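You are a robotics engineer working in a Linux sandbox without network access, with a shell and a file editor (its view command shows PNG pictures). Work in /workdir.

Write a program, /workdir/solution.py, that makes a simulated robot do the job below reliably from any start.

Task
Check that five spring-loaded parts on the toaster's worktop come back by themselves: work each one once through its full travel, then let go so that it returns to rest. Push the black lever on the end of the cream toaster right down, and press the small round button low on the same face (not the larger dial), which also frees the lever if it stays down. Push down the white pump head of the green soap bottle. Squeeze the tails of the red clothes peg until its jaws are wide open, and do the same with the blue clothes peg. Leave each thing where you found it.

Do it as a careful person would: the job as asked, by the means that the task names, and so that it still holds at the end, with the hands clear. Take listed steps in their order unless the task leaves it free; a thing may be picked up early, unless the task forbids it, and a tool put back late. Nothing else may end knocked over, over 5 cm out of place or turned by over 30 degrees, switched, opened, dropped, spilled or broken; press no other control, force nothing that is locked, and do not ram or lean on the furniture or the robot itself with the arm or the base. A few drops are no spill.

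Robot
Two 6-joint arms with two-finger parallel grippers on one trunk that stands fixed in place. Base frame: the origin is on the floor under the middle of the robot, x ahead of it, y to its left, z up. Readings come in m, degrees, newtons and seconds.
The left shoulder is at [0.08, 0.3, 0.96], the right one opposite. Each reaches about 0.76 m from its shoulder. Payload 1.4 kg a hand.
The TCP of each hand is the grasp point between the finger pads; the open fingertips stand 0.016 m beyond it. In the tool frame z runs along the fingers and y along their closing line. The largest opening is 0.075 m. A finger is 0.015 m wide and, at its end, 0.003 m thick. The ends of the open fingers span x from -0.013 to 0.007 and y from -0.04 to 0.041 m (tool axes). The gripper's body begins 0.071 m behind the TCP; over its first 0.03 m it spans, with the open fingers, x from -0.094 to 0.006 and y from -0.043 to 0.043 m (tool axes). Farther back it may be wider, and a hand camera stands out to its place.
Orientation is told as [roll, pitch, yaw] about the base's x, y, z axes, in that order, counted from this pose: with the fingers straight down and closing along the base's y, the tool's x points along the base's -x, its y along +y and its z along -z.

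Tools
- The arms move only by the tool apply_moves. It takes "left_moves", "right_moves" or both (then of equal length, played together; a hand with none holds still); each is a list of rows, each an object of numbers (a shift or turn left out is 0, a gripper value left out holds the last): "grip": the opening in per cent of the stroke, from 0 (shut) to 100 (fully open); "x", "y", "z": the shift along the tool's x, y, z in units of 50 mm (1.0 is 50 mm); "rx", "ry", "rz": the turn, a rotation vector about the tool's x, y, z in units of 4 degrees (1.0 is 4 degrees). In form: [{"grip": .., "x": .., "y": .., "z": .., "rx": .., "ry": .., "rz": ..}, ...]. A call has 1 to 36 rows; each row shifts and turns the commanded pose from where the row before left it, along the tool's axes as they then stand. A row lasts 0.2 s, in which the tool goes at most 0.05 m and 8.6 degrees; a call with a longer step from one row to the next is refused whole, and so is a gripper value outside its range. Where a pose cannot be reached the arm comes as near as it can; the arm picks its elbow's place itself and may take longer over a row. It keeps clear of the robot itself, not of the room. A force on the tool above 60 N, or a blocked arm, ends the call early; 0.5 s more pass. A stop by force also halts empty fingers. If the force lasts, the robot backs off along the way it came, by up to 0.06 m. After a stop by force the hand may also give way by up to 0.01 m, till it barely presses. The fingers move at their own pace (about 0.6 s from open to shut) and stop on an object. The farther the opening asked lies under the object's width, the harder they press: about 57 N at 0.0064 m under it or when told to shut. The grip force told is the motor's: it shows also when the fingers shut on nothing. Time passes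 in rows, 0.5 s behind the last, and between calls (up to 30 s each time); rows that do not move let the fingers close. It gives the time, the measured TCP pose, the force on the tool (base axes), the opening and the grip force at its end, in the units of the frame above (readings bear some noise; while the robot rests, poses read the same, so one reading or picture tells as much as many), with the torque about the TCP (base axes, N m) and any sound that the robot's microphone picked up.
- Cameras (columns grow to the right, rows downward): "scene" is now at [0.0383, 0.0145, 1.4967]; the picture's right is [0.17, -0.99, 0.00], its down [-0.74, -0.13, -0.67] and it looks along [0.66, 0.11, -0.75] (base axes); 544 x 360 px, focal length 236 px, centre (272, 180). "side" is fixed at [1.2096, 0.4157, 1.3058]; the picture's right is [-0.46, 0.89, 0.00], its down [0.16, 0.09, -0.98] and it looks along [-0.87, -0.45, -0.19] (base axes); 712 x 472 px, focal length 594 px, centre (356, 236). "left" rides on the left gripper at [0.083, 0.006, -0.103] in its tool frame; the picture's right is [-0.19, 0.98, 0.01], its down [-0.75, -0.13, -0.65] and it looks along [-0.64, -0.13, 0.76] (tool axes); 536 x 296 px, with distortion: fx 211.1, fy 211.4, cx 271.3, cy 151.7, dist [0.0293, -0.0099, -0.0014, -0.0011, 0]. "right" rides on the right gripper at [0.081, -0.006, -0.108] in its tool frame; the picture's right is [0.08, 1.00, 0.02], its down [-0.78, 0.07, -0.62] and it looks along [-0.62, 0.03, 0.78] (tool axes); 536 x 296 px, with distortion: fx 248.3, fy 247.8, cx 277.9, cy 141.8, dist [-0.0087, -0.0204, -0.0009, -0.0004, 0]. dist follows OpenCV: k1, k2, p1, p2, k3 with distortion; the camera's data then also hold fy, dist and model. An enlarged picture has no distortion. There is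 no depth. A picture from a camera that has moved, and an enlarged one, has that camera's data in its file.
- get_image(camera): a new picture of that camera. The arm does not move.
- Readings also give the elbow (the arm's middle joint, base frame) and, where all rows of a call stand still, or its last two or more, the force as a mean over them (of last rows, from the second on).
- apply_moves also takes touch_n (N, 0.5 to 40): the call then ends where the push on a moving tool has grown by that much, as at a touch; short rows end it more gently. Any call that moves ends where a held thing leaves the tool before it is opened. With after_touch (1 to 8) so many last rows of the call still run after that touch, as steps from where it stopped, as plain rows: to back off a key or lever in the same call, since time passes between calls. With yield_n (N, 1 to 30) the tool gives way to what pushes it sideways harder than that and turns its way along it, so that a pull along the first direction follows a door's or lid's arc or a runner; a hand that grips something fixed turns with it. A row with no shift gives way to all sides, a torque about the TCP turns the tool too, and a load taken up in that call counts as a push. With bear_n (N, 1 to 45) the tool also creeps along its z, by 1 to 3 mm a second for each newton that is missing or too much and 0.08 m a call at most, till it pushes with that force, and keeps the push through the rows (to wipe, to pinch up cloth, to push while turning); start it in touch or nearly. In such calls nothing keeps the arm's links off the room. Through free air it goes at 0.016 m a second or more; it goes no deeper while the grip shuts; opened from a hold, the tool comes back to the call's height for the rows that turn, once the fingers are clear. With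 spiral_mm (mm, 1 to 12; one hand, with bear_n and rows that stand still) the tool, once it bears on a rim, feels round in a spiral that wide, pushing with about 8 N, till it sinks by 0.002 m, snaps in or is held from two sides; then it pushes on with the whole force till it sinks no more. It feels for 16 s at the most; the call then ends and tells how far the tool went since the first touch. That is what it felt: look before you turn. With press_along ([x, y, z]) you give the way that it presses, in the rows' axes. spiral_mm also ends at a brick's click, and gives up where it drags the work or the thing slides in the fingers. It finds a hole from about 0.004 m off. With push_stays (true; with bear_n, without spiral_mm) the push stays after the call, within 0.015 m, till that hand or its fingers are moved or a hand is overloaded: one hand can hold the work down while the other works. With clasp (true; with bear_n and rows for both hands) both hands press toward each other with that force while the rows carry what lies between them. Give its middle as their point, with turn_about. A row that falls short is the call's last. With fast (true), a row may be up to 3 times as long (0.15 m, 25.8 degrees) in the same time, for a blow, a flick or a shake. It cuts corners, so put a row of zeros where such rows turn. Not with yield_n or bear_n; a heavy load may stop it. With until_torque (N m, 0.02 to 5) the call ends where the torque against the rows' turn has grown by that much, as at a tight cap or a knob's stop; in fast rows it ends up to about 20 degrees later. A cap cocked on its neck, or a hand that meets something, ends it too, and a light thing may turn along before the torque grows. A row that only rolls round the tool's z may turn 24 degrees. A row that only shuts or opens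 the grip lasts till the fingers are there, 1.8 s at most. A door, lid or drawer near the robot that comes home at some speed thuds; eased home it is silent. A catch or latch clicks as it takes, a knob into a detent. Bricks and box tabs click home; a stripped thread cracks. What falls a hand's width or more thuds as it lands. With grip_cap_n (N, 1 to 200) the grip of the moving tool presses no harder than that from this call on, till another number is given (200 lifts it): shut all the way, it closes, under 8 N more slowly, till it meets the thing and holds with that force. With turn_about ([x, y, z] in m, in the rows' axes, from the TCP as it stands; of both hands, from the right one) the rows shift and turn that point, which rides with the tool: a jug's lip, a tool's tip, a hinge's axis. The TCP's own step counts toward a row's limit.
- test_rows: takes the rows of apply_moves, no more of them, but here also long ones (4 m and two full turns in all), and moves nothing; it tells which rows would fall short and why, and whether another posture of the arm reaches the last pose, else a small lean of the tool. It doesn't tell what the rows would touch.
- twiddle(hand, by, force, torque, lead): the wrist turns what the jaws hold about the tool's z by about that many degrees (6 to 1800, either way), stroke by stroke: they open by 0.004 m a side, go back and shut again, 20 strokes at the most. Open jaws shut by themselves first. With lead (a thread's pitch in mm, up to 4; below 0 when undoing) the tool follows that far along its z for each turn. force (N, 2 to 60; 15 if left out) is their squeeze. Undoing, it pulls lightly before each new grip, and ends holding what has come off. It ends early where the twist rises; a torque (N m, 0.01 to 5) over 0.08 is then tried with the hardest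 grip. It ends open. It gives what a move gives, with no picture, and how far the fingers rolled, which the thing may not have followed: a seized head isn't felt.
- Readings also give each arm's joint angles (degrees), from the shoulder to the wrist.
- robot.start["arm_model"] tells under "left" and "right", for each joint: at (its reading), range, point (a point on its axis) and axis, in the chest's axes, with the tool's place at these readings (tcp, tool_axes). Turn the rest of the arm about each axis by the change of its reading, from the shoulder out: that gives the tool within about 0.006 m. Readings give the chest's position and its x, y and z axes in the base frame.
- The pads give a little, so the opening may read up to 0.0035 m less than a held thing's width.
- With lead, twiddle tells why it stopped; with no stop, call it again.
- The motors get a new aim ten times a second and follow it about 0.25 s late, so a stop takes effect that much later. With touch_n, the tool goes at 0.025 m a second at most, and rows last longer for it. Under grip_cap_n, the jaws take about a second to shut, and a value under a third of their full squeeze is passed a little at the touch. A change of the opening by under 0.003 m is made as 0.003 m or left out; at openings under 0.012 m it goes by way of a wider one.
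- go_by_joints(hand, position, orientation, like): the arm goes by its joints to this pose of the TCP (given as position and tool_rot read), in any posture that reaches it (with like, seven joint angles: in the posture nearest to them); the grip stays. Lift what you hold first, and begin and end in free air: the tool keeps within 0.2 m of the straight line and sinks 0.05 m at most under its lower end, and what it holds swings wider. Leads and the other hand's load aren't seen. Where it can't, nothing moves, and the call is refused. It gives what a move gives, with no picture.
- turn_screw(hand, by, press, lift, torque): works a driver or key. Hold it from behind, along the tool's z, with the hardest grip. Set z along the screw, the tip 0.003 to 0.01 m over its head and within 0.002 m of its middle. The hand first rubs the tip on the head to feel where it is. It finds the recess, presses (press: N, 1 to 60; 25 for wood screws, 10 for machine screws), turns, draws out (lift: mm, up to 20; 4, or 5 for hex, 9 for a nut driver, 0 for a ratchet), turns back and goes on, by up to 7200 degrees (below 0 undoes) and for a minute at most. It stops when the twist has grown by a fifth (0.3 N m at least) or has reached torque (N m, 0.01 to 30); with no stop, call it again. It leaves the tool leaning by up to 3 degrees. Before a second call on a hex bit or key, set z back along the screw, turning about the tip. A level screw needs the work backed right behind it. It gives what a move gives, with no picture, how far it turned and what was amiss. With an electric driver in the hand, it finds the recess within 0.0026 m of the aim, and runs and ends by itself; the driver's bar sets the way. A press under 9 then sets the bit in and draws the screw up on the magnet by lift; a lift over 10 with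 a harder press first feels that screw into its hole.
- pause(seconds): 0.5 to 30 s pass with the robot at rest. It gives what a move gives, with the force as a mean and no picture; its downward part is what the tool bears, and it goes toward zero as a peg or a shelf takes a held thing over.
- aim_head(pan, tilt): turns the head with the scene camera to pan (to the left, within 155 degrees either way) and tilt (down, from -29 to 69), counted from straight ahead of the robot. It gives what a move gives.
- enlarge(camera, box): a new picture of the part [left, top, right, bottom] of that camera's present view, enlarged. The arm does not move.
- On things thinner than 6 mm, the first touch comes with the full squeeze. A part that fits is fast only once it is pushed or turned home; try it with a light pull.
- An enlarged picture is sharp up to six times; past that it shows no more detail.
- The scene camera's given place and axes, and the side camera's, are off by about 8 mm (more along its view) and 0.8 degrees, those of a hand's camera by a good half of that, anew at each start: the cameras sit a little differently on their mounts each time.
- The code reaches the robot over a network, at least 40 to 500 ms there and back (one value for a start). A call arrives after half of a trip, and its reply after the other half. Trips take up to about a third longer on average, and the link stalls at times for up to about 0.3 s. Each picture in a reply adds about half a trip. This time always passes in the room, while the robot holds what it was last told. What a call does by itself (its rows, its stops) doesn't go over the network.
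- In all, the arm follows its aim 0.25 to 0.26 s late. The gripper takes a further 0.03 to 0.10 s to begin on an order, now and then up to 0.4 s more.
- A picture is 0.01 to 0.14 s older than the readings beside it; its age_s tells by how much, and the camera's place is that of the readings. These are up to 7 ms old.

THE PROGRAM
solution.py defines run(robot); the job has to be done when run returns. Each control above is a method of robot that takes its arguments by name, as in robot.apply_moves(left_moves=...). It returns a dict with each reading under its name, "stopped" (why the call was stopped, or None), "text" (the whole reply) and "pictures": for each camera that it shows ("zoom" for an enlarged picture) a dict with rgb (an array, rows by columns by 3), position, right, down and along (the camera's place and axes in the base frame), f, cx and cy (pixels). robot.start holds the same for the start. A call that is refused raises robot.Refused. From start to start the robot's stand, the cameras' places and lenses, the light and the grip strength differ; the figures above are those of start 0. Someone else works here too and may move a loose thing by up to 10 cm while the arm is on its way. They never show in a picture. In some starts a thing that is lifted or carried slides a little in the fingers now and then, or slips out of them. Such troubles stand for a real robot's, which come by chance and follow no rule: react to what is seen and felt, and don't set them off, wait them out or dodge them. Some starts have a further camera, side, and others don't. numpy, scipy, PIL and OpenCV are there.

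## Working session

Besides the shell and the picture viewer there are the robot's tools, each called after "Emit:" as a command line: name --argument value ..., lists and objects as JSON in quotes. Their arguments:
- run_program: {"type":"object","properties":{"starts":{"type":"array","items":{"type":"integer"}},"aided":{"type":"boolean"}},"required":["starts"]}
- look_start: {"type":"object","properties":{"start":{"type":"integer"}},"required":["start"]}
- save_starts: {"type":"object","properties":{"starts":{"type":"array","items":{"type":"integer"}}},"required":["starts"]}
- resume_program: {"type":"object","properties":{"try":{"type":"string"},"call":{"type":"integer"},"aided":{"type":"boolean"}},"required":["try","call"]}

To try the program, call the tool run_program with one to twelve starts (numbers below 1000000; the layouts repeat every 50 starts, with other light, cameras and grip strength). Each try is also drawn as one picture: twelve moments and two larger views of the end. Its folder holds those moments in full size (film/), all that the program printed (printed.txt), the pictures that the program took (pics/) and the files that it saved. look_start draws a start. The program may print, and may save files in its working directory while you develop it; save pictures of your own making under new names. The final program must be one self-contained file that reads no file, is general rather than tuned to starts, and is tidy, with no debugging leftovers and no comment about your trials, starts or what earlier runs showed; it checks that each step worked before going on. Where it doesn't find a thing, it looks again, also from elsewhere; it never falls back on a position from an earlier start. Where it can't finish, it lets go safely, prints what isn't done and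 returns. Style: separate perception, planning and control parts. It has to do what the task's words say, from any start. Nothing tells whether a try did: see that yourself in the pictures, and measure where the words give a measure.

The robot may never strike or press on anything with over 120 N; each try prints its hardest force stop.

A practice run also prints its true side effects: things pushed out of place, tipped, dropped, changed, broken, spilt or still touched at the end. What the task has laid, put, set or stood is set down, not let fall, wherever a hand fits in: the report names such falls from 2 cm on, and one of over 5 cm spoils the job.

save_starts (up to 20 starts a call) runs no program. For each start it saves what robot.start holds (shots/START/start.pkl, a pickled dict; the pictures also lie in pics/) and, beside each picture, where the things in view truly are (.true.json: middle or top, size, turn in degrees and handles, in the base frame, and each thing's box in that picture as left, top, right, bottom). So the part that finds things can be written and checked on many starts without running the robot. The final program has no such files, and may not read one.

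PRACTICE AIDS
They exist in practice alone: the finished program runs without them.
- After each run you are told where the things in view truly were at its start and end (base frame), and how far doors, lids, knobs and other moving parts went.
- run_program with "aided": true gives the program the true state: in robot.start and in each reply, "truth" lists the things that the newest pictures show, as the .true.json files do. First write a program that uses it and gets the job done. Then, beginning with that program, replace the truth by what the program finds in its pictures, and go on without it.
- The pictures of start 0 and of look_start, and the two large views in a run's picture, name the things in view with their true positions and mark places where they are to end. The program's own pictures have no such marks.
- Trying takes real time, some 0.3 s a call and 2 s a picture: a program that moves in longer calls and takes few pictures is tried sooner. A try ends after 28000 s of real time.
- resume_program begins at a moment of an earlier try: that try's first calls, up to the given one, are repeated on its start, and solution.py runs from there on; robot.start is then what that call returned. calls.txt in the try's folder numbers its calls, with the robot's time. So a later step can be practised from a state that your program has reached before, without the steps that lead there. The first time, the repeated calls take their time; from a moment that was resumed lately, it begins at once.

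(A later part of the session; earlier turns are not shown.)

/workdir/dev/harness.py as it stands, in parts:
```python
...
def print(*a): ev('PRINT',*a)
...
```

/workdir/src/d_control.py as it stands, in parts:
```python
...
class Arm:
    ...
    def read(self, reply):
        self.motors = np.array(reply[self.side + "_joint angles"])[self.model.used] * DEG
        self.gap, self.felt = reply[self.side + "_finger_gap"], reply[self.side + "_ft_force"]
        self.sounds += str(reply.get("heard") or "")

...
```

View /workdir/runs/044_start3/film.png

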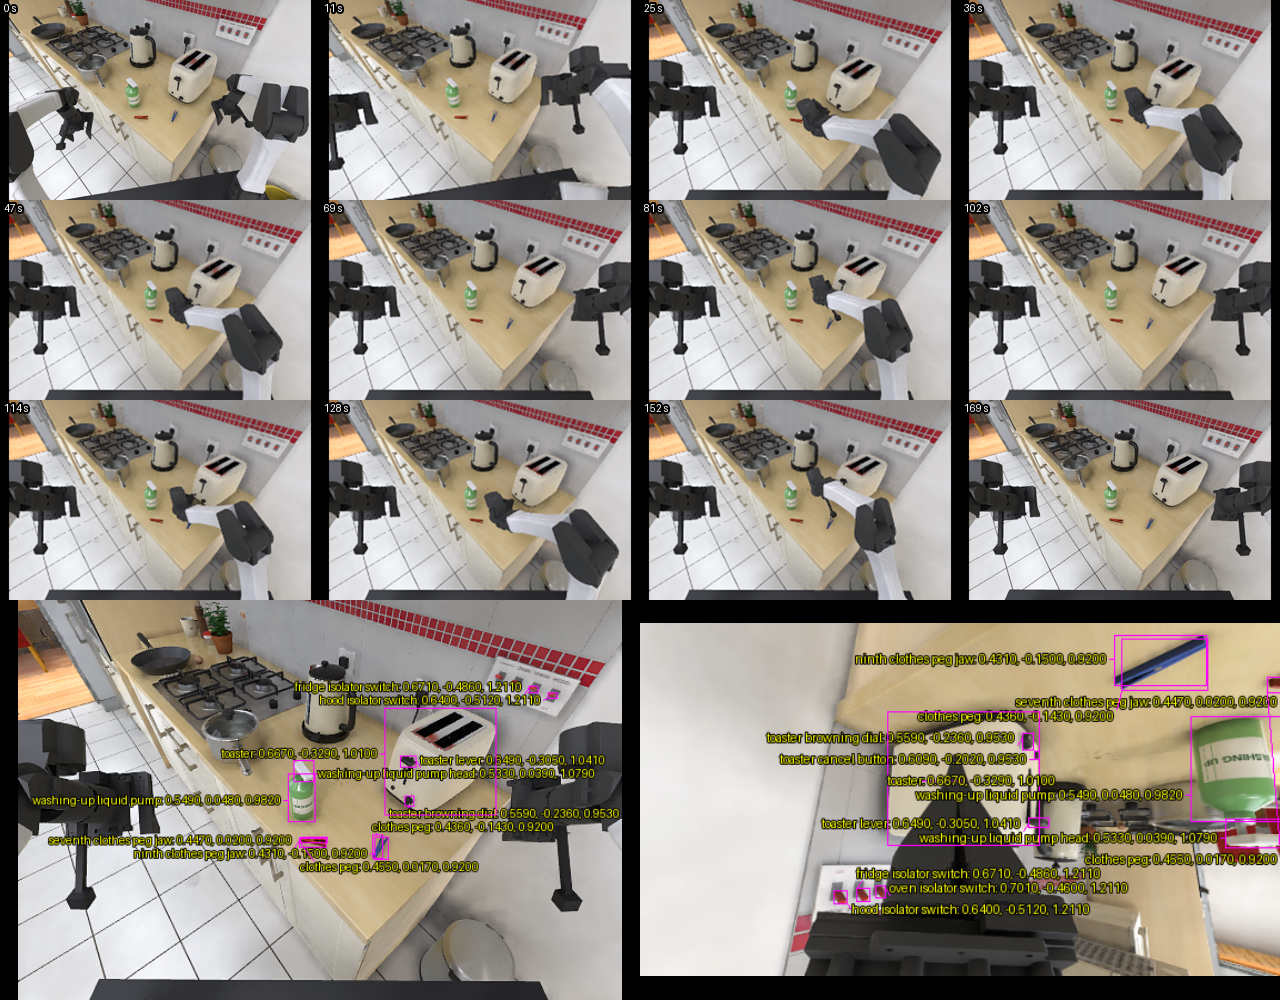

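```bash
cd /workdir && cat src/a_shapes.py src/c_plan.py
```

```text
"""Works the toaster lever, its button, the soap pump and two clothes pegs once each.

The head camera finds each thing. The hand camera then fits the thing's shape, which also
tells how far the arm truly lies from its readings. The joints are soft, so a part is pressed
by aiming the joints past their place by just the angles that give the wanted force.

Parts: geometry, shapes, perception, planning, control, the job. Units: m, rad, N.
"""
import copy
import itertools
from dataclasses import dataclass

import cv2
import numpy as np
from scipy.linalg import block_diag
from scipy.spatial.distance import cdist
from scipy.spatial.transform import Rotation

# ------------------------------------------------------------------------------ geometry

DEG = np.pi / 180
X_AXIS, Y_AXIS, UP = np.eye(3)
FINGERS_DOWN = np.diag([-1.0, 1.0, -1.0])


class Setback(Exception):
    """A step did not work out; it may be tried again after a new look."""


class DeadEnd(Setback):
    """A step went as far as it can; another try would go no farther."""


def unit(vectors):
    return vectors / np.linalg.norm(vectors, axis=-1, keepdims=True)


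def rotation(axis, angles):
    """Rotation matrices about one axis, for one angle or an array of them."""
    cross = np.cross(np.eye(3), axis)
    angles = np.asarray(angles, float)[..., None, None]
    return np.eye(3) + np.sin(angles) * cross + (1 - np.cos(angles)) * (cross @ cross)


def rotation_vector(matrices):
    vectors = Rotation.from_matrix(matrices.reshape(-1, 3, 3)).as_rotvec()
    return vectors.reshape(matrices.shape[:-1])


def turned(matrices, vectors):
    return np.einsum("...ij,...j->...i", matrices, vectors)


def hand_axes(heading, lean, roll=0.0, tip_over=0.0):
    """Tool axes: fingers leaning from straight down toward a heading, tipped sideways, rolled."""
    return (rotation(UP, heading) @ rotation(X_AXIS, tip_over) @ rotation(-Y_AXIS, lean)
            @ FINGERS_DOWN @ rotation(UP, roll))


def grid(*values):
    """All combinations of the values, one in a row; for three pairs, the corners of a box."""
    return np.array(list(itertools.product(*values)), float)


def rounded_box(xs, ys, zs, radius):
    corners = grid(*[(low + radius, high - radius) for low, high in (xs, ys, zs)])
    ball = np.array([unit(d) for d in grid(*[(-1, 0, 1)] * 3) if d.any()])
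    return (corners[:, None] + radius * ball).reshape(-1, 3)


def lathed(profile, degrees=range(0, 360, 12)):
    """Points of a round solid about z, from (radius, height) pairs."""
    angles = np.array(degrees) * DEG
    return np.array([(r * np.cos(a), r * np.sin(a), z) for r, z in profile for a in angles])


def box_distance(points, corners):
    outside = np.maximum(corners.min(0) - points, points - corners.max(0))
    return np.linalg.norm(np.maximum(outside, 0), axis=-1) + np.minimum(outside.max(-1), 0)


# -------------------------------------------------------------------------------- shapes

PLACE, HEIGHT, YAW, SCALE, TRAVEL = slice(0, 3), 2, 3, 4, 5


class Thing:
    """A thing on the worktop. Its state is x, y, z, yaw, scale and its sprung part's travel."""

    RESTS = (0.0,)
    SPREAD = (0.02, 0.02, 0.02, 6 * DEG, 0, 0)
    MOST_STROKES = 4
    CRISP_SHARE = 0.6

    def __init__(self, name, *colours):
        self.name, self.colours = name, colours
        self.state = None

    def to_base(self, points, state=None):
        state = self.state if state is None else state
        return state[PLACE] + state[SCALE] * np.asarray(points) @ rotation(UP, state[YAW]).T

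    def to_local(self, points):
        return (points - self.state[PLACE]) @ rotation(UP, self.state[YAW]) / self.state[SCALE]

    def with_travel(self, travel):
        return np.append(self.state[:TRAVEL], travel)

    def forward(self):
        return rotation(UP, self.state[YAW])[:, 0]

    def variants(self, guess):
        """The states from which a fit has to begin so as not to miss the true one."""
        return [guess]

    def corners(self, state=None):
        """Points all round its coloured pieces, in the base frame."""
        state = self.state if state is None else state
        return self.to_base(np.vstack(sum(self.layers(state[TRAVEL]), [])), state)

    def marks(self, travel):
        """A few points from each of its coloured pieces, in the base frame."""
        pieces = sum(self.layers(travel), [])
        return self.to_base(np.vstack([piece[::len(piece) // 8] for piece in pieces]))

    def distance(self, points):
        local = self.to_local(points)
        return np.min([box_distance(local, block) for block in self.blocks()], axis=0)

    def blocks(self):
        return self.layers(self.state[TRAVEL])[0]

    def layers(self, travel):
        """For each of its colours, the convex pieces that show it."""
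        raise NotImplementedError


class Toaster(Thing):
    """Origin on the worktop under the middle of the end face; x points into the toaster."""

    STROKE = 0.076
    RESTS = (0.0, STROKE)
    BODY = grid((0, 0.27), (-0.085, 0.085), (0, 0.175))
    TOP = grid((0.012, 0.258), (-0.065, 0.065), (0.175, 0.19))
    SLOT = np.vstack([grid((-0.0012, -0.0006), (-0.0035, 0.0035), [0.0724]),
                      grid((-0.0012, 0.0037), (-0.0035, 0.0035), [0.16])])
    PART = rounded_box((-0.0247, -0.0036), (-0.0165, 0.0165), (0.1527, 0.163), 0.003)
    BUTTON = lathed([(0.0054, -0.004), (0.0064, -0.003), (0.0064, 0)])[:, ::-1] + (0, 0.03, 0.038)
    DIAL = lathed([(0.0111, -0.01), (0.0117, -0.001)])[:, ::-1] + (0, -0.03, 0.038)
    LEVER_TOP = np.array([-0.016, 0, 0.163])
    BUTTON_FACE = np.array([-0.004, 0.03, 0.038])
    BLOB_MIDDLES = (BUTTON.mean(0), DIAL.mean(0))
    BLOB_AREA = (0.5e-4, 10e-4)
    YAWS = np.arange(-100, 61, 8) * DEG

    def layers(self, travel):
        return [[self.SLOT, self.PART - travel * UP, self.BUTTON, self.DIAL]]

    def blocks(self):
        return super().blocks() + [self.BODY, self.TOP]


class Bottle(Thing):
    """Origin under the middle of the bottle; x points along the spout."""

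    STROKE = 0.016
    MOST_STROKES = 2    # each one gives a dose of soap
    RADIUS, TOP = 0.032, 0.135
    BODY = lathed([(0.03, 0), (0.0315, 0.004), (RADIUS, 0.105), (0.0303, 0.1105), (0.013, 0.1245)])
    LABEL = lathed([(RADIUS + 0.001, 0.027), (RADIUS + 0.001, 0.086)], range(-84, 85, 12))
    PART = rounded_box((-0.014, 0.05), (-0.012, 0.012), (0.1585, 0.1705), 0.004)
    HEAD_TOP, SPOUT_TOP = np.array([(-0.003, 0, 0.1705), (0.037, 0, 0.1705)])
    BLOB_MIDDLES = (np.array([0, 0, 0.07]),)
    BLOB_AREA = (15e-4, 120e-4)
    YAWS = (0.0,)
    CRISP_SHARE = 0.42

    def layers(self, travel):
        return [[self.BODY], [self.LABEL], [self.PART - travel * UP]]

    def distance(self, points):
        local = self.to_local(points)
        section = np.stack([np.hypot(local[..., 0], local[..., 1]), local[..., 2]], axis=-1)
        body = box_distance(section, grid((-self.RADIUS, self.RADIUS), (0, self.TOP)))
        return np.minimum(body, box_distance(local, self.PART))


class Peg(Thing):
    """Origin under the pivot; x points to the tails."""

    STROKE = 16 * DEG
    TAIL, TAIL_WIDTH, THICKNESS = 0.038, 0.0175, 0.0095
    SQUEEZED_WIDTH = (0.004, 0.009)
    HALF = np.array([(x, y, z) for z in (0, THICKNESS) for x, y in [
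        (-0.0335, 0), (-0.0335, 0.0038), (0, 0.0065), (0.038, 0.0087), (0.038, 0.0063), (-0.001, 0)]])
    BLOB_MIDDLES = (np.array([0.003, 0, 0.005]),)
    BLOB_AREA = (2e-4, 20e-4)
    YAWS = np.arange(0, 360, 10) * DEG
    SPREAD = (0.02, 0.02, 0, 4 * DEG, 0.03, 0)

    def __init__(self, name, colour):
        super().__init__(name, colour)
        self.overlap = 0.0105   # how much of the tails the fingers are to cover
        self.as_found = None    # its state before it was first touched

    def layers(self, travel):
        half = self.HALF @ rotation(UP, travel / 2)
        return [[half, half * (1, -1, 1)]]

    def way_back(self, state, spot=np.zeros(3)):
        """The shift of a spot, and the turn, that would lay it as it was found."""
        turn = (self.as_found[YAW] - state[YAW] + np.pi) % (2 * np.pi) - np.pi
        return self.to_base(spot, self.as_found) - self.to_base(spot, state), turn

    def variants(self, guess):
        return [np.append(guess[PLACE], (guess[YAW] + flip, size, guess[TRAVEL]))
                for flip in (0, np.pi) for size in (0.95, 1.05)]


# The gripper in its tool frame; y of a finger counts from its pad.
FINGER_END = np.vstack([grid((-0.006, 0.0055), (0.0002, 0.0028), [0.0148]),
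                        grid((-0.028, 0.0058), (0.0004, 0.0072), [-0.0112])])
FINGER_ROOT = np.vstack([FINGER_END[4:], grid((-0.094, 0.006), (0, 0.028), [-0.058, -0.07])])
GRIPPER_BODY = grid((-0.094, 0.006), (-0.045, 0.045), (-0.087, -0.066))
PAD_EDGE = np.vstack([np.linspace(a, b, 20) for a, b in itertools.pairwise(
    [(0.007, 0, -0.01), (0.007, 0, 0.016), (-0.006, 0, 0.016), (-0.022, 0, -0.003)])])
FINGER_BACK = np.array([(x, np.interp(z, (-0.058, -0.0112, 0.0148), (0.028, 0.0072, 0.0028)), z)
                        for z in np.linspace(-0.05, 0.0148, 28)
                        for x in np.linspace(0.85 * z - 0.0185, 0.0055, 12)])
PAD_MIDDLE = np.array([-0.002, 0, 0.009])
FULL_GAP = 0.075

# Balls (x, y, z, radius) that cover a finger, its end first, and the rest of the gripper.
FINGER_BALLS = np.array([(0.003, 0.001, 0.012, 0.004), (-0.006, 0.001, 0.011, 0.004),
                         (0, 0.004, -0.02, 0.007), (-0.025, 0.004, -0.017, 0.006),
                         (-0.003, 0.011, -0.042, 0.01), (-0.045, 0.008, -0.038, 0.009),
                         (-0.002, 0.02, -0.063, 0.009), (-0.045, 0.02, -0.06, 0.009),
                         (-0.07, 0.015, -0.055, 0.009), (-0.087, 0.018, -0.063, 0.009)])
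BODY_BALLS = np.vstack([grid((-0.004, -0.044, -0.084), (-0.033, 0, 0.033), [-0.077], [0.012]),
                        grid([-0.044], [0], (-0.11, -0.14, -0.175), [0.034]),
                        [(-0.08, 0, -0.1, 0.02)]])


def both_fingers(points, gap):
    outer = points + (0, gap / 2, 0)
    return [outer, outer * (1, -1, 1)]


# ------------------------------------------------------------------------------ planning

ELBOW, SWIVEL = 2, 4


class ArmModel:
    """One arm's kinematics and bulk. All methods take one posture or an array of postures."""

    STRAIGHTEST_ELBOW = 31 * DEG
    STIFFNESS = np.array([80.0, 80, 80, 10, 10, 10])
    MOST_SHIFT, MOST_TWIST, MOST_FORCE = 0.208, 38 * DEG, 48

    def __init__(self, start, side):
        data = start["arm_model"][side]
        chest, chest_axes = np.array(start["chest position"]), np.array(start["chest axes"])
        self.used = [i for i, axis in enumerate(data["axis"]) if any(axis)]
        self.reference = np.array(data["at"])[self.used] * DEG
        self.points = chest + np.array(data["point"])[self.used] @ chest_axes
        self.hinges = unit(np.array(data["axis"])[self.used] @ chest_axes)
        self.tcp, self.axes = read_pose(start, side)
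        self.low, self.high = (np.array(data["range"])[self.used] + (2, -2)).T * DEG
        self.low[ELBOW] = self.STRAIGHTEST_ELBOW
        self.wide_view = View(start["pictures"][side])
        self.mount = ((self.wide_view.origin - self.tcp) @ self.axes,
                      self.axes.T @ self.wide_view.axes)

    def chain(self, joints):
        """The TCP, the tool's axes, and a point and the direction of each joint's axis."""
        turn, shift, points, hinges = np.eye(3), np.zeros(joints.shape[:-1] + (3,)), [], []
        for i, (point, hinge) in enumerate(zip(self.points, self.hinges)):
            points.append(turn @ point + shift)
            turn = turn @ rotation(hinge, joints[..., i] - self.reference[i])
            hinges.append(turn @ hinge)
            shift = points[-1] - turn @ point
        return turn @ self.tcp + shift, turn @ self.axes, np.stack(points, -2), np.stack(hinges, -2)

    def pose(self, joints, tool_point=np.zeros(3)):
        tcp, axes, _, _ = self.chain(joints)
        return tcp + turned(axes, tool_point), axes

    def camera(self, joints):
        origin, axes = self.pose(joints, self.mount[0])
        return origin, axes @ self.mount[1]

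    def lead(self, joints, tool_point, force):
        """The angles by which the joints' aim has to lead for the tool point to push with a force."""
        tcp, axes, points, hinges = self.chain(joints)
        point = tcp + turned(axes, tool_point)
        return np.cross(hinges, point[..., None, :] - points) @ force / self.STIFFNESS

    def give(self, joints, tool_point, direction):
        """How far the big joints yield to a newton; the less, the more an error of aim pushes."""
        return self.lead(joints, tool_point, direction)[..., :3] ** 2 @ self.STIFFNESS[:3]

    def strength(self, joints, tool_point, direction):
        """The most force along a direction that the soft joints bear in a posture."""
        forces = np.arange(self.MOST_FORCE) + 1
        aims = joints + np.multiply.outer(forces, self.lead(joints, tool_point, direction))
        (place, axes), (aimed_places, aimed_axes) = self.pose(joints), self.pose(aims)
        shifts = np.linalg.norm(aimed_places - place, axis=-1)
        twists = np.linalg.norm(rotation_vector(aimed_axes @ np.swapaxes(axes, -1, -2)), axis=-1)
        in_range = ((aims >= self.low) & (aims <= self.high)).all(-1)
        return (in_range & (shifts < self.MOST_SHIFT) & (twists < self.MOST_TWIST)).sum(0)

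    def solve(self, place, axes, tool_point, seed, margin=0.0):
        """Joints that bring the tool point to a place, and whether the axes are met as well.

        At the end of the reach the axes give way before the place does.
        """
        joints = np.broadcast_to(seed, axes.shape[:-2] + (6,))
        low, high = self.low + margin, self.high - margin
        for weight in np.geomspace(0.3, 0.02, 24):
            tcp, now, points, hinges = self.chain(joints)
            point = tcp + turned(now, tool_point)
            miss, twist = place - point, rotation_vector(axes @ np.swapaxes(now, -1, -2))
            slopes = np.concatenate([np.cross(hinges, point[..., None, :] - points),
                                     weight * hinges], -1)
            error = np.concatenate([miss, weight * twist], -1)[..., None]
            for _ in range(2):
                normal = slopes @ np.swapaxes(slopes, -1, -2) + (0.05 * weight) ** 2 * np.eye(6)
                step = np.linalg.solve(normal, slopes @ error)[..., 0]
                stuck = ((joints <= low) & (step < 0)) | ((joints >= high) & (step > 0))
                slopes = slopes * ~stuck[..., None]
            step /= np.maximum(1, np.abs(step).max(-1, keepdims=True) / 0.4)
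            joints = np.clip(joints + step, low, high)
        met = (np.linalg.norm(miss, axis=-1) < 0.001) & (np.linalg.norm(twist, axis=-1) < DEG)
        return joints, met

    def balls(self, joints, gap):
        """Centres and radii of balls that cover hand and forearm; the first four: fingertips."""
        fingers = np.stack(both_fingers(FINGER_BALLS[:, :3], gap), 1).reshape(-1, 3)
        housing = self.mount[0] - 0.013 * self.mount[1][:, 2]
        stalk = np.linspace(housing, (-0.015, 0, housing[2]), 6)
        tcp, axes, points, hinges = self.chain(joints)
        hand = np.vstack([fingers, BODY_BALLS[:, :3], stalk]) @ np.swapaxes(axes, -1, -2)
        elbow, wrist, motor = points[..., 2, :], points[..., 3, :], points[..., 4, :]
        motor = motor + 0.6 * hinges[..., 4, :] * (
            (motor - wrist) * hinges[..., 4, :]).sum(-1, keepdims=True)
        links = [motor] + [wrist + share * (elbow - wrist) for share in (0, 0.25, 0.5)]
        radii = np.concatenate([np.repeat(FINGER_BALLS[:, 3], 2), BODY_BALLS[:, 3],
                                [0.019] + [0.008] * 5, [0.04] * 4])
        return np.concatenate([tcp[..., None, :] + hand, np.stack(links, -2)], -2), radii

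    def share_in_view(self, joints, points, gap):
        """How much of the points the hand camera would show beside the fingers."""
        view, (origin, axes) = self.wide_view, self.camera(joints)
        clear = 1.0 - gripper_mask(view, self.mount, gap).astype(np.float32)
        clear = cv2.blur(np.pad(clear[12:-12, 12:-12], 12), (15, 15))
        return sample(clear, view.project(points, (origin[..., None, :], axes))).mean(-1)


def read_pose(readings, side):
    turn = Rotation.from_euler("xyz", readings[side + "_tool_rot"], degrees=True).as_matrix()
    return np.array(readings[side + "_position"]), turn @ FINGERS_DOWN


class Worktop:
    """What is known of the worktop and of the things on it."""

    USUAL_HEIGHT = 0.9
    COOKWARE = grid((-0.08, 0.5), (0.04, 0.5), (0, 0.095))    # room left to pans, from the bottle

    def __init__(self):
        self.height = self.USUAL_HEIGHT
        self.toaster = Toaster("toaster", "black")
        self.bottle = Bottle("soap bottle", "green", "mixed", "white")
        self.pegs = [Peg("red peg", "red"), Peg("blue peg", "blue")]
        self.things = [self.toaster, self.bottle, *self.pegs]
        self.busy_arm = None    # the balls of an arm that waits over a part for help

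    def clearance(self, model, joints, gap, target=None):
        """The room round the arm. Near a target, the fingertips may touch it and the worktop."""
        centres, radii = model.balls(joints, gap)
        room = centres[..., 2] - self.height
        if target is not None:
            room = np.minimum(room, target.distance(centres))
            room[..., :4] = np.inf
            room[..., 4:8] += 0.012
        for thing in self.things:
            if thing is not target and thing.state is not None:
                room = np.minimum(room, thing.distance(centres))
        if self.busy_arm is not None:
            between = cdist(centres.reshape(-1, 3), self.busy_arm[0]) - self.busy_arm[1]
            room = np.minimum(room, between.min(1).reshape(room.shape))
        if self.bottle.state is not None:
            room = np.minimum(room, box_distance(centres - self.bottle.state[PLACE], self.COOKWARE))
        return (room - radii).min(-1)


@dataclass
class Contact:
    """Where a thing is to be touched, with the ways in which the hand might be held for it."""
    thing: Thing
    spot: np.ndarray        # in the thing's frame
    direction: np.ndarray   # of the last move, in the thing's frame
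    stroke: float
    gap: float
    axes: np.ndarray
    tool_points: np.ndarray
    costs: np.ndarray


class Approach:
    """One way of making a contact. It keeps its own copy of the thing, as its arm sees it."""

    def __init__(self, contact, index):
        self.contact, self.thing = contact, copy.copy(contact.thing)
        self.axes, self.tool_point = contact.axes[index], contact.tool_points[index]

    def direction(self):
        return rotation(UP, self.thing.state[YAW]) @ self.contact.direction

    def push(self, force):
        """The force as a vector. A hard level push also bears down, lest the thing slide away."""
        downward = 0.6 * max(force - 8, 0) if self.contact.direction[2] == 0 else 0
        return force * self.direction() - downward * UP

    def place(self, short_by=0.0):
        return self.thing.to_base(self.contact.spot) - short_by * self.direction()


def leaning_contact(thing, spot):
    """Ways to lay the shut fingers on a part. Level and swung aside, the wrist bears the most."""
    heading, lean, roll = grid(range(-100, 101, 4), range(54, 91, 4), (-90, 90)).T * DEG
    axes = hand_axes(heading, lean, roll)
    in_thing = rotation(UP, -thing.state[YAW]) @ axes
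    backs = (np.vstack(both_fingers(FINGER_BACK, 0)) - PAD_MIDDLE) @ np.swapaxes(in_thing, -1, -2)
    over_part = box_distance(backs[..., :2] + spot[:2], thing.PART[:, :2]) < -0.002
    heights = np.where(over_part, backs[..., 2], np.inf)
    lowest = heights.min(1, keepdims=True)
    off_spot = np.where(heights < lowest + 0.001, np.linalg.norm(backs[..., :2], axis=-1), 0)
    return Contact(thing, spot, -UP, thing.STROKE, 0.0, axes, PAD_MIDDLE + lowest * in_thing[:, 2],
                   (off_spot.max(1) / 0.015) ** 4)


def poking_contact(toaster):
    """Ways to press the button with the end of the shut fingers."""
    heading, lean, roll = grid(range(-60, 41, 10), range(30, 86, 5), range(-90, 91, 15)).T * DEG
    axes = hand_axes(heading, lean, roll)
    push = toaster.forward() @ axes
    leading = np.exp(push @ PAD_EDGE.T / 0.001)
    tool_points = leading @ PAD_EDGE / leading.sum(1, keepdims=True)
    costs = 4 * (1 - push[:, 2]) ** 2 + 4 * np.minimum(push[:, 0], 0) ** 2 + push[:, 1] ** 4
    return Contact(toaster, toaster.BUTTON_FACE, X_AXIS, 0.0, 0.0, axes, tool_points, costs)


def pinching_contact(peg):
    """Ways to stand the fingers beside a peg so that they cover only the ends of its tails."""
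    flip, askew, lean, tip_over = grid((0, 180), range(-25, 26, 5), range(-28, 45, 4),
                                       range(-20, 21, 4)).T * DEG
    axes = hand_axes(peg.state[YAW] + flip + askew, lean, tip_over=tip_over)
    in_peg = rotation(UP, -peg.state[YAW]) @ axes
    edges = np.array(both_fingers(PAD_EDGE, peg.TAIL_WIDTH))[:, None] @ np.swapaxes(in_peg, -1, -2)
    lowest = edges[..., 2].min((0, 2))
    along = np.where(edges[..., 2] < lowest[:, None] + 0.8 * peg.THICKNESS, edges[..., 0], np.inf)
    inmost = np.take_along_axis(edges, along.argmin(-1)[..., None, None], 2)[:, :, 0]
    middle = inmost.mean(0) + np.ptp(inmost, axis=0) * X_AXIS / 4
    tool_points = turned(np.swapaxes(in_peg, -1, -2), np.column_stack([middle[:, :2], lowest]))
    costs = (askew / DEG / 10) ** 2 + np.abs(tip_over / DEG / 8) ** 3 + ((lean / DEG - 5) / 28) ** 2
    spot = (peg.TAIL - peg.overlap / peg.state[SCALE]) * X_AXIS
    return Contact(peg, spot, -UP, 0.0, peg.TAIL_WIDTH + 0.019, axes, tool_points, costs)


def shortfall(value, wanted):
    return np.maximum(1 - value / wanted, 0) ** 2


def best_approach(worktop, model, seed, contact, tried_axes):
    """The cost, the approach and its lookout posture that suit an arm best."""
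    thing, every = contact.thing, Approach(contact, slice(None))
    costs, joints = contact.costs.copy(), np.tile(seed, (len(contact.costs), 1))
    for axes in tried_axes:
        costs += 2 * shortfall(np.linalg.norm(rotation_vector(contact.axes @ axes.T), axis=1), 1)
    for depth in (contact.stroke, -0.02):
        left = np.flatnonzero(np.isfinite(costs))
        if not len(left):
            return np.inf, None, None
        joints[left], met = model.solve(every.place(-depth), contact.axes[left],
                                        contact.tool_points[left], joints[left], margin=6 * DEG)
        room = worktop.clearance(model, joints[left], contact.gap, thing)
        marks = thing.marks(thing.state[TRAVEL] + max(depth, 0))
        costs[left] += np.where(met & (room > 0.005), 8 * shortfall(room, 0.025), np.inf)
        costs[left] += 3 * shortfall(model.share_in_view(joints[left], marks, contact.gap), 1)
        if contact.stroke:
            strength = model.strength(joints[left], contact.tool_points[left], every.direction())
            costs[left] += 0.4 * (model.MOST_FORCE - strength)
            costs[left] += 6 * shortfall(np.sin(joints[left, SWIVEL]), 0.5)
        else:
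            give = model.give(joints[left], contact.tool_points[left], every.direction())
            costs[left] += 4 * shortfall(joints[left, ELBOW], 65 * DEG) + 8 * shortfall(give, 0.002)
    plans = []
    for i in np.argsort(costs)[:5]:
        approach = Approach(contact, i)
        cost, posture = best_lookout(worktop, model, joints[i], approach)
        plans.append((costs[i] + cost, approach, posture))
    return min(plans, key=lambda plan: plan[0])


def best_lookout(worktop, model, near, approach):
    """The cost and posture of a place well clear of all from which the thing is seen."""
    contact, across = approach.contact, np.linspace(-0.05, 0.05, 5)
    standoffs = grid(across, across, (0.02, 0.04, 0.07)) - 0.03 * approach.direction()
    joints, met = model.solve(approach.place() + standoffs,
                              np.tile(approach.axes, (len(standoffs), 1, 1)), approach.tool_point,
                              near, margin=6 * DEG)
    marks = contact.thing.marks(contact.thing.state[TRAVEL])
    costs = (12 * shortfall(worktop.clearance(model, joints, contact.gap), 0.055)
             + 12 * shortfall(worktop.clearance(model, (joints + near) / 2, contact.gap), 0.025)
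             + 8 * shortfall(model.share_in_view(joints, marks, contact.gap), 1)
             + 5 * np.linalg.norm(standoffs, axis=1) + 0.5 * ~met)
    best = costs.argmin()
    return costs[best], joints[best]


def best_release(worktop, model, joints, approach, shift, turn):
    """The tool's place and axes that shift and turn a held peg as far as may be; it may roll."""
    parts, shares, rolls = grid((0, 0.5, 1), np.linspace(0, 1, 9), np.arange(-24, 25, 3) * DEG).T
    place = model.pose(joints, approach.tool_point)[0] + np.outer(parts, shift)
    axes = rotation(UP, shares * turn) @ rotation(approach.thing.forward(), rolls) @ approach.axes
    postures, met = model.solve(place, axes, approach.tool_point, joints, margin=3 * DEG)
    room = np.min([worktop.clearance(model, each, approach.contact.gap, approach.contact.thing)
                   for each in (postures, (joints + postures) / 2)], axis=0)
    costs = (((1 - shares) * turn / DEG / 8) ** 2 + (rolls / DEG / 12) ** 2
             + ((1 - parts) * np.linalg.norm(shift) / 0.012) ** 2 + 8 * shortfall(room, 0.025))
    costs[~met | (room < 0.003) | (np.abs(postures - joints).max(1) > 60 * DEG)] = np.inf
    if not np.isfinite(costs.min()):
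        return place[0], approach.axes
    return place[costs.argmin()], axes[costs.argmin()]


def route(worktop, model, start, goal, gap):
    """Postures along a smooth curve from start to goal, bowed away from what is in between."""
    share = np.linspace(0, 1, 30)[:, None]
    bows = np.zeros((1, 6))
    for count, size in ((150, 20), (80, 8)):
        jitter = np.random.default_rng(0).normal(0, size * DEG, (count, 6))
        bows = np.vstack([bows, bows + jitter])
        paths = start + share * (goal - start) + 4 * share * (1 - share) * bows[:, None]
        paths = np.clip(paths, np.min([model.low + 5 * DEG, start, goal], 0),
                        np.max([model.high - 5 * DEG, start, goal], 0))
        room = worktop.clearance(model, paths, gap)
        best = (100 * (np.maximum(1 - room / 0.06, 0) ** 3).mean(1) + (bows ** 2).sum(1)).argmin()
        bows = bows[[best]]
    if room[best].min() < min(0.015, room[best, 0] - 0.004, room[best, -1] - 0.004):
        raise Setback("no clear way for the arm")
    return paths[best]


def way_from_rest(model, posture):
    """Postures from a rest beside the head's view to a posture, coming straight down on it."""
    outward, (place, axes) = np.sign(model.tcp[1]), model.pose(posture)
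    rest, _ = model.solve(model.points[1] + (0.27, 0.04 * outward, 0.12),
                          hand_axes(8 * DEG * outward, 35 * DEG), np.zeros(3), posture)
    above, _ = model.solve(place + 0.09 * UP, axes, np.zeros(3), posture)
    return np.array([rest, above, posture])
```

```bash
cd /workdir && cat dev/harness.py 2>/dev/null | head -150; ls dev; sed -n 1,5p runs/044_start3/calls.txt
```

```text
# ==== development harness
import pickle, traceback, time as _time
np.set_printoptions(precision=4,suppress=True,linewidth=200)
EV=[]
def ev(*a): EV.append(f'{len(REC.log)-1:3d} '+' '.join(str(x) for x in a))
class Rec:
    def __init__(s,robot):
        s.r=robot; s.start=robot.start; s.Refused=robot.Refused; s.log=[('start',{},robot.start)]; s.truth={}; s.last=robot.start; s.note(robot.start)
    def note(s,r):
        for t in r.get('truth',[]):
            k=t['name']
            if k=='clothes peg':
                J=[j for j in r['truth'] if 'peg jaw' in j['name']] or [j for j in s.truth.values() if 'peg jaw' in j['name']]
                J=[j for j in J if np.linalg.norm(np.array(j['pivot'])-t['centre'])<.02]
                k=J[0]['name']+'b' if J else 'x'
            s.truth[k]=t
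    def __getattr__(s,n):
        def f(**k):
            r=getattr(s.r,n)(**k); s.log.append((n,k,r)); s.note(r)
            if 'left_position' in r: s.last=r
            if r.get('heard') or r['stopped']: ev('HEARD/STOP',r.get('heard'),r['stopped'])
            return r
        return f
def true_states(L):
    N={t['name']:t for t in L}; S={}
    if 'toaster' in N:
        t=N['toaster']; y=(t['yaw']+90)*DEG
        S['toaster']=np.r_[np.array(t['centre'][:2])-0.135*np.array([np.cos(y),np.sin(y)]),t['foot_top_z'][0],y,1,N['toaster lever']['now'] if 'toaster lever' in N else 0]
    if 'washing-up liquid pump' in N:
        t=N['washing-up liquid pump']; S['soap bottle']=np.r_[t['centre'][:2],t['foot_top_z'][0],(t['yaw']-90)*DEG,1,0]
    for nm,j in(('red peg','seventh clothes peg jaw'),('blue peg','ninth clothes peg jaw')):
        if j in N:
            c=[t for t in L if t['name']=='clothes peg' and np.linalg.norm(np.array(t['centre'])-N[j]['pivot'])<0.015]
            if c: S[nm]=np.r_[N[j]['pivot'],(c[0]['yaw']-90)*DEG,c[0]['size'][1]/0.072,N[j]['now']*DEG]
    return S
def vs(thing):
    t=true_states(list(REC.truth.values())).get(thing.name)
    if t is None or thing.state is None: return thing.state
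    d=thing.state-t; d[3]=(d[3]+np.pi)%(2*np.pi)-np.pi
    return 'err',(d*[1e3,1e3,1e3,1/DEG,100,1e3]).round(1).tolist()
def nows():
    return [REC.truth.get(k,{}).get('now') for k in('toaster lever','toaster cancel button','washing-up liquid pump head','seventh clothes peg jaw','ninth clothes peg jaw')]
def moved(name):
    a=[x for x in (true_states(r.get('truth',[])).get(name) for c,k,r in REC.log) if x is not None]
    return a and ((a[-1]-a[0])[:4]*[1e3,1e3,1e3,1/DEG]).round().astype(int).tolist()
FITS={}; DRIVES=[]
_fit=fit_outline
def fit_outline(tone,draw,guess,spread,reach,slack,hidden=None):
    r=_fit(tone,draw,guess,spread,reach,slack,hidden)
    FITS.setdefault(CUR[0],[]).append((r[1],draw(r[0]),None if hidden is None else np.packbits(hidden),guess,r[0])); return r
def wrap(cls,name,after):
    f=getattr(cls,name)
    def g(s,*a,**k):
        r=None
        try:
            r=f(s,*a,**k); return r
        finally: after(s,r,*a,**k)
    setattr(cls,name,g)
CUR=[0]
wrap(View,'__init__',lambda s,r,p:setattr(s,'idx',len(REC.log)-1))
wrap(View,'tone',lambda s,r,c:CUR.__setitem__(0,s.idx))
def mets(): return [round(float(f[0]),2) for f in FITS.get(len(REC.log)-1,[])][-6:]
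def rel(arm): return arm.approach and ((arm.tip()-arm.approach.place())@rotation(UP,arm.approach.thing.state[YAW])*1e3).round(1).tolist()
wrap(Eyes,'_confirm',lambda s,r,t,g:ev('head',t.name,mets(),vs(t)))
wrap(Eyes,'is_at_rest',lambda s,r,t:ev('rest',t.name,r,mets()))
wrap(Eyes,'check_mount',lambda s,r,a:ev('mount',a.side,mets(),a.model.mount[0]))
_lk=Eyes.look; LOOKS=[]
def look(s,a,rough=False,travel=None):
    t=a.approach.thing
    i=len(REC.log); LOOKS.append((i,a.side,t.name,a.motors.copy(),a.offsets.copy(),a.gap,a.model.mount,t.state.copy(),true_states(list(REC.truth.values())).get(t.name),dict(rough=rough,travel=travel),a.approach.tool_point,a.approach.contact.spot))
    try: return _lk(s,a,rough,travel)
    finally: ev('look',t.name,[round(float(f[0]),2) for f in FITS.get(i,[])],vs(t),'off',(a.offsets/DEG).round(1).tolist(),'rel',rel(a),'trav',round(t.state[5],4))
Eyes.look=look
wrap(Arm,'go',lambda s,r,p,*x,**k:ev('go',s.side,'miss',((s.tip()-p)*1e3).round(1).tolist(),'rel',rel(s)))
wrap(Arm,'bear',lambda s,r,p,f=0,*x,**k:ev('bear',round(float(f),1),'rel',rel(s),'F',REC.last[s.side+'_ft_force'],nows(),moved(s.approach.thing.name)))
wrap(Arm,'grip',lambda s,r,*x,**k:ev('grip',s.side,s.gap,REC.last[s.side+'_finger_force'],'rel',rel(s),nows(),s.approach and moved(s.approach.thing.name)))
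_play=play
def play(moves):
    try: _play(moves)
    finally:
        for s,rows in moves.items():
            if len(rows)==12 and s.approach and getattr(s,'strk',0): ev('bear stroke',s.side,round(float(s.force),1),'rel',rel(s),'F',REC.last[s.side+'_ft_force'],nows(),moved(s.approach.thing.name))
            s.strk=0
for _n in('up_stroke','down_stroke'): wrap(Arm,_n,lambda s,r,*a:setattr(s,'strk',1))
for _n in('lean_home','press_button','squeeze'): wrap(Job,_n,lambda s,r,t,_n=_n,**k:ev('DID',_n,getattr(t,'name',''),[(a.side[0],round(float(a.force),1),a.gap,rel(a)) for a in s.arms if a.approach],nows()))
wrap(Arm,'slide',lambda s,r,p,R:ev('grip slide rel',rel(s),'tipover',round(np.arcsin(R[2,1])/DEG),'askew',round(np.arcsin(R[:,1]@s.approach.thing.forward())/DEG),nows(),moved(s.approach.thing.name)))
_ba=best_approach
def best_approach(w,m,seed,c,*a,**k):
    r=_ba(w,m,seed,c,*a,**k)
    if r[1] is not None:
        R=r[1].axes; z=R[:,2]; h=np.arctan2(z[1],z[0]); l=np.arccos(np.clip(-z[2],-1,1)); ro=rotation_vector(hand_axes(h,l).T@R)[2]
        ev('plan',c.thing.name,round(r[0],1),np.round(np.array([h,l,ro])/DEG).astype(int).tolist(),'tipover',round(np.arcsin(R[2,1])/DEG),'askew',round(np.arcsin(R[:,1]@c.thing.forward())/DEG))
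    return r
_at=Job.attempt
Job.attempt=lambda s,name,*a: _at(s,name,*a) if not ONLY or any(k in name for k in ONLY) else True
_ji=Job.__init__
def _init(s,robot):
    global JOB
    JOB=s; _ji(s,robot)
Job.__init__=_init
_run=run; _print=print
def print(*a): ev('PRINT',*a)
def run(robot):
    global REC
    REC=Rec(robot)
    try: _run(REC)
    except Exception: ev(traceback.format_exc())
    finally:
        S0={}; S1=true_states(list(REC.truth.values()))
        for c,k,r in REC.log[::-1]: S0.update(true_states(r.get('truth',[])))
        ev('END t',REC.last['time_s'],'cpu',round(_time.process_time()),'moved',[(k[:4],int(1e3*np.linalg.norm((S1[k]-S0[k])[:3])),int(round((S1[k]-S0[k])[3]/DEG))) for k in S0])
        pickle.dump(REC.log,open('log.pkl','wb')); pickle.dump((FITS,DRIVES,LOOKS),open('fits.pkl','wb')); open('events.txt','w').write('\n'.join(EV)+'\n')
aims.py
btn.py
btn2.py
build.sh
but.py
cases.py
collect.py
common.py
conv.py
drop.py
drv.py
e1.py
e2.py
e3.py
e4.py
ed.py
evs.sh
explib.py
fingers.py
fingers2.py
fittest.py
forces.py
handtest.py
harness.py
headtest.py
kin.py
lagfit.py
mounttest.py
moved.py
ov.py
peg.sh
pegfit.py
plantest.py
play.py
pumplog.py
refine2.py
reft.py
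reft2.py
replay.py
res.py
slip.py
slip2.py
sum.sh
surveytest.py
travtest.py
x1.py
x2.py
x3.py
xlib.py
1 3.3 s apply_moves
2 4.1 s go_by_joints
3 5.4 s apply_moves
4 5.5 s enlarge
5 9.1 s apply_moves
```

```bash
cd /workdir && grep -n "bear" runs/044_start3/events.txt | sed -n 8,30p | cut -c1-260
```

```text
24: 30 bear 10.5 rel [2.4, -0.9, -0.9] F [-11.2, 5.6, 0.2] [-0.0, 0.0005, -0.0, -0.0, -0.0] [0, 0, 0, 0]
25: 31 bear 12.0 rel [3.1, -1.2, -1.4] F [-9.2, 8.2, 1.0] [-0.0, 0.0007, -0.0, -0.0, -0.0] [0, 0, 0, 0]
27: 32 bear 13.5 rel [3.4, -1.7, -2.6] F [-13.3, 4.6, 2.2] [-0.0, 0.0008, -0.0, -0.0, -0.0] [0, 0, 0, 0]
28: 33 bear 15.0 rel [4.1, -1.8, -2.8] F [-8.5, 11.8, 2.7] [-0.0, 0.001, -0.0, -0.0, -0.0] [0, 0, 0, 0]
29: 34 bear 16.5 rel [4.6, -2.6, -4.8] F [-12.2, 9.9, 2.7] [-0.0, 0.0011, -0.0, -0.0, -0.0] [0, 0, 0, 0]
31: 36 bear 18.0 rel [36.9, -31.9, -17.0] F [-1.6, 5.7, -0.2] [0.0, -0.0, -0.0, -0.0, -0.0] [25, -27, 0, -1]
36: 39 bear stroke right 0.0 rel [-7.1, 2.4, -0.9] F [-1.2, -1.3, 0.0] [-0.0, -0.0, -0.0, -0.0, -0.0] [32, -29, 0, -2]
51: 56 bear 0.0 rel [-0.3, -0.4, -1.4] F [-5.3, -3.1, 0.2] [-0.0, -0.0, -0.0, -0.0, -0.0] [33, -29, 0, -2]
52: 57 bear 1.5 rel [0.5, 0.3, 0.3] F [-2.5, 0.8, 0.1] [-0.0, -0.0, -0.0, -0.0, -0.0] [33, -29, 0, -2]
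53: 58 bear 3.0 rel [0.6, 0.6, -0.2] F [1.4, 4.4, 1.1] [-0.0, -0.0, -0.0, -0.0, -0.0] [33, -29, 0, -2]
54: 59 bear 4.5 rel [1.6, -1.2, 0.3] F [-5.4, 0.5, 0.2] [-0.0, -0.0, -0.0, -0.0, -0.0] [33, -29, 0, -2]
55: 60 bear 6.0 rel [7.1, -1.9, 1.3] F [-1.3, 5.2, 0.4] [-0.0, -0.0, -0.0, -0.0, -0.0] [36, -34, 0, -2]
58: 61 bear stroke right 0.0 rel [-7.8, 0.1, -1.6] F [4.1, 1.6, -0.1] [-0.0, -0.0, -0.0, -0.0, -0.0] [36, -34, 0, -2]
73: 78 bear 0.0 rel [-0.8, 1.5, 0.5] F [-5.0, -2.1, 1.7] [-0.0, -0.0, -0.0, -0.0, -0.0] [36, -34, 0, -2]
74: 79 bear 1.5 rel [0.4, -1.7, -1.4] F [-1.1, 1.5, -0.3] [-0.0, -0.0, -0.0, -0.0, -0.0] [36, -34, 0, -2]
75: 80 bear 3.0 rel [1.2, 0.4, 1.1] F [-2.2, 4.2, -1.0] [-0.0, -0.0, -0.0, -0.0, -0.0] [36, -34, 0, -2]
76: 81 bear 4.5 rel [1.0, 0.9, 0.7] F [-1.3, 4.7, 0.5] [-0.0, -0.0, -0.0, -0.0, -0.0] [36, -34, 0, -2]
77: 82 bear 6.0 rel [5.6, -3.5, -0.6] F [-4.3, 3.7, -0.4] [-0.0, -0.0, -0.0, -0.0, -0.0] [40, -36, 0, -3]
80: 83 bear stroke right 0.0 rel [-7.5, 0.0, -0.5] F [3.7, 0.5, -0.5] [-0.0, -0.0, -0.0, -0.0, -0.0] [40, -36, 0, -3]
95:100 bear 0.0 rel [-0.6, 2.6, 0.8] F [0.6, 1.0, 0.8] [-0.0, -0.0, -0.0, -0.0, -0.0] [40, -36, 0, -3]
96:101 bear 1.5 rel [-0.5, -0.6, -1.3] F [-1.6, 0.0, 0.5] [-0.0, -0.0, -0.0, -0.0, -0.0] [40, -36, 0, -3]
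97:102 bear 3.0 rel [0.7, 0.1, 2.3] F [0.3, 4.7, 0.2] [-0.0, -0.0, -0.0, -0.0, -0.0] [40, -36, 0, -3]
98:103 bear 4.5 rel [1.3, 3.7, 3.8] F [-1.0, 5.5, 1.3] [-0.0, -0.0, -0.0, -0.0, -0.0] [40, -36, 0, -3]
```

```bash
cd /workdir && cat > dev/btn3.py <<'E'
import re,glob,sys,ast
for d in sorted(glob.glob('runs/*')):
    try: L=open(d+'/events.txt').read().split('\n')
    except: continue
    seq=[];out=[]
    for l in L:
        m=re.match(r'\s*(\d+) bear ([\d.]+) rel (\[.*?\]) F (\[.*?\]) (\[.*?\]) (\[.*?\])',l)
        if m:
            try: seq.append((float(m[2]),ast.literal_eval(m[3]),ast.literal_eval(m[4]),ast.literal_eval(m[5]),ast.literal_eval(m[6])))
            except: pass
        if 'DID' in l:
            if 'press_button' in l and seq: out.append(seq)
            seq=[]
    if any(abs(s[4][0])+abs(s[4][1])>1 for q in out for s in q):
        print(d[5:])
        for q in out:
            print('   ',' '.join(f"{s[0]:g}:{1e4*(s[3][1] or 0):.0f}:{round((s[4][0]**2+s[4][1]**2)**.5)}" for s in q))
E
python3 dev/btn3.py
```

```text
023_start13
    14.8:0:0 10.4:0:0 6.6:0:0 3.4:0:0 0.7:0:0 0:0:0 0:0:0 0:0:0 2.5:0:0 0:0:0 5.5:0:0 3:20:0 8.5:20:0
    0.3:8:0 0:0:0 0:0:0 0:0:0 0:0:0 0:0:0 0:0:0 0:0:0 2.5:0:0 0:7:0 5.5:7:0 3:20:0 8.5:20:0
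    0.3:14:0 0:2:0 0:0:0 0:0:0 0:0:0 0:0:0 0:0:0 0:0:0 2.5:0:0 0:3:0 5.5:2:0 3:20:0 8.5:20:0 6:20:3 11.5:20:3 9:0:8
023_start3
    4.6:0:0 1.7:0:0 0:0:0 0:0:0 0:0:0 0:0:0 0:0:0 0:0:0 0:0:0 2.5:0:0 0:0:0 5.5:0:0 3:0:1 8.5:0:1 6:0:3 11.5:0:3
    2.9:0:3 0.3:0:3 0:0:3 0:0:3 0:0:3 0:0:3 0:0:3 0:0:3 0:0:3 2.5:0:3 0:0:3 5.5:0:3 3:0:3 8.5:0:3 6:0:3 11.5:0:3 9:1:8 14.5:0:8 13:0:8
    10.1:0:8 6.4:0:8 3.2:0:8 0.6:0:8 0:0:8 0:0:8 0:0:8 0:0:8 0:0:8 0:0:8 0:0:8 2.5:0:8 0:0:8 5.5:0:8 3:0:8 8.5:0:8 6:0:8 11.5:0:8 9:0:12
    5.4:0:14 2.4:0:14 0:0:14 7.6:0:14 4.2:0:14 1.4:0:14 0:0:14 0:0:14 3:0:14 6:0:20 9:0:37
    5.4:0:41 2.4:0:41 0:0:41 0:0:41 3:0:41 6:0:45
030_start7
    6.3:0:0 3.2:0:0 0.5:0:0 0:0:0
    0:0:0 1.5:0:0 3:3:0 4.5:8:3 6:13:3 7.5:20:3 9:20:3 10.5:20:3 12:20:3
035_start12
    22.7:0:0 17.1:0:0 12.3:0:0 8.3:0:0 4.8:0:0 1.9:0:0 0:0:0 0:0:0 1.5:0:0 3:0:0 4.5:1:0 6:4:0 7.5:7:0 9:10:0 10.5:14:0 12:18:0 13.5:20:0 15:20:4 16.5:20:5 18:20:13
035_start3
    4.6:0:0 1.7:0:0 0:0:0 0:0:0 1.5:0:0 3:0:0 4.5:0:0 6:0:0 7.5:2:0 9:4:0 10.5:5:0 12:7:0 13.5:9:0 15:10:1 16.5:10:5 18:0:69
    13.1:10:65 8.9:9:65 5.4:8:65 2.4:4:65 0:0:62 0:0:62 1.5:0:62 3:0:62 4.5:0:62 6:0:62 7.5:1:62 9:2:62 10.5:7:63
    6.7:0:63 3.5:0:63 0.8:0:62 0:0:62 0:0:62 1.5:0:62 3:0:62 4.5:0:62 6:0:62 7.5:1:62 9:3:62 10.5:5:62 12:9:63 13.5:11:63 15:13:63 16.5:14:64 18:17:63 19.5:18:63 21:20:63 22.5:20:65
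042_start3
    0:0:0 1.5:0:0 3:0:0 4.5:0:0 6:0:0
    0:0:0 1.5:0:0 3:0:0 4.5:0:0 6:0:0 7.5:0:0 9:2:0 10.5:3:0 12:6:0 13.5:8:0 15:10:0 16.5:12:0 18:14:0 19.5:16:0
    0:0:0 1.5:0:0 3:0:0 4.5:0:0 6:0:1
    0:0:1 1.5:0:1 3:0:1 4.5:0:1 6:0:4
044_start12
    0:0:0 1.5:0:0 3:0:0 4.5:0:0 6:2:0 7.5:6:0 9:9:0 10.5:12:0 12:16:0 13.5:18:0 15:20:0 16.5:20:0 18:0:4
    0:0:5 1.5:0:5 3:0:5 4.5:0:5 6:3:5 7.5:7:5 9:9:5 10.5:11:5 12:0:5
    0:0:5 1.5:0:5 3:0:5 4.5:0:5 6:3:5 7.5:6:5 9:9:5 10.5:13:5 12:16:5 13.5:19:5 15:20:5 16.5:20:5 18:20:5
044_start3
    0:0:0 1.5:0:0 3:0:0 4.5:0:0 6:0:0 7.5:0:0 9:3:0 10.5:5:0 12:7:0 13.5:8:0 15:10:0 16.5:11:0 18:0:37
    0:0:44 1.5:0:44 3:0:44 4.5:0:44 6:0:50
    0:0:50 1.5:0:50 3:0:50 4.5:0:50 6:0:54
    0:0:54 1.5:0:54 3:0:54 4.5:0:54 6:0:57
```

```bash
cd /workdir && sed -e 's/if any(abs(s\[4\]\[0\])+abs(s\[4\]\[1\])>1 for q in out for s in q):/if out:/' dev/btn3.py > /tmp/b.py && python3 - <<'E'
src=open('/tmp/b.py').read()
src=src[:src.index("    if out:")]+'''    for q in out:
        q=q[max(i for i,s in enumerate(q) if s[0]==0):] if any(s[0]==0 for s in q) else q
        home=[s[0] for s in q if (s[3][1] or 0)>=0.00195]
        if home: R.append((q[-1][0]-home[0],d[5:],home[0],q[-1][0],q[-1][4][:2]))
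'''
R=[]
exec(src)
for r in sorted(R,reverse=True)[:25]: print(r)
print(len(R))
E
```

```text
(8.5, '023_start0', 3.0, 11.5, [0, 0])
(6.0, '030_start6', 3.0, 9.0, [0, 0])
(6.0, '023_start13', 3.0, 9.0, [6, -5])
(6.0, '023_start0', 3.0, 9.0, [0, 0])
(5.5, '023_start13', 3.0, 8.5, [0, 0])
(5.5, '023_start13', 3.0, 8.5, [0, 0])
(4.5, '043_start19', 1.5, 6.0, [0, 0])
(4.5, '043_start18', 1.5, 6.0, [0, 0])
(4.5, '043_start13', 3.0, 7.5, [0, 0])
(4.5, '035_start8', 1.5, 6.0, [0, 0])
(4.5, '035_start14', 4.5, 9.0, [0, 0])
(4.5, '035_start12', 13.5, 18.0, [12, -4])
(4.5, '035_start11', 4.5, 9.0, [0, 0])
(4.5, '030_start7', 7.5, 12.0, [2, 2])
(4.5, '030_start5', 9.0, 13.5, [0, 0])
(4.5, '030_start4', 4.5, 9.0, [0, 0])
(4.5, '030_start2', 4.5, 9.0, [0, 0])
(4.5, '030_start1', 7.5, 12.0, [0, 0])
(3.0, '044_start12', 15.0, 18.0, [5, -1])
(3.0, '044_start12', 15.0, 18.0, [4, -1])
(3.0, '043_start53', 6.0, 9.0, [0, 1])
(3.0, '043_start51', 4.5, 7.5, [0, 0])
(3.0, '043_start16', 3.0, 6.0, [0, 0])
(3.0, '043_start0', 3.0, 6.0, [0, 0])
(3.0, '035_start9', 3.0, 6.0, [0, 0])
30
```

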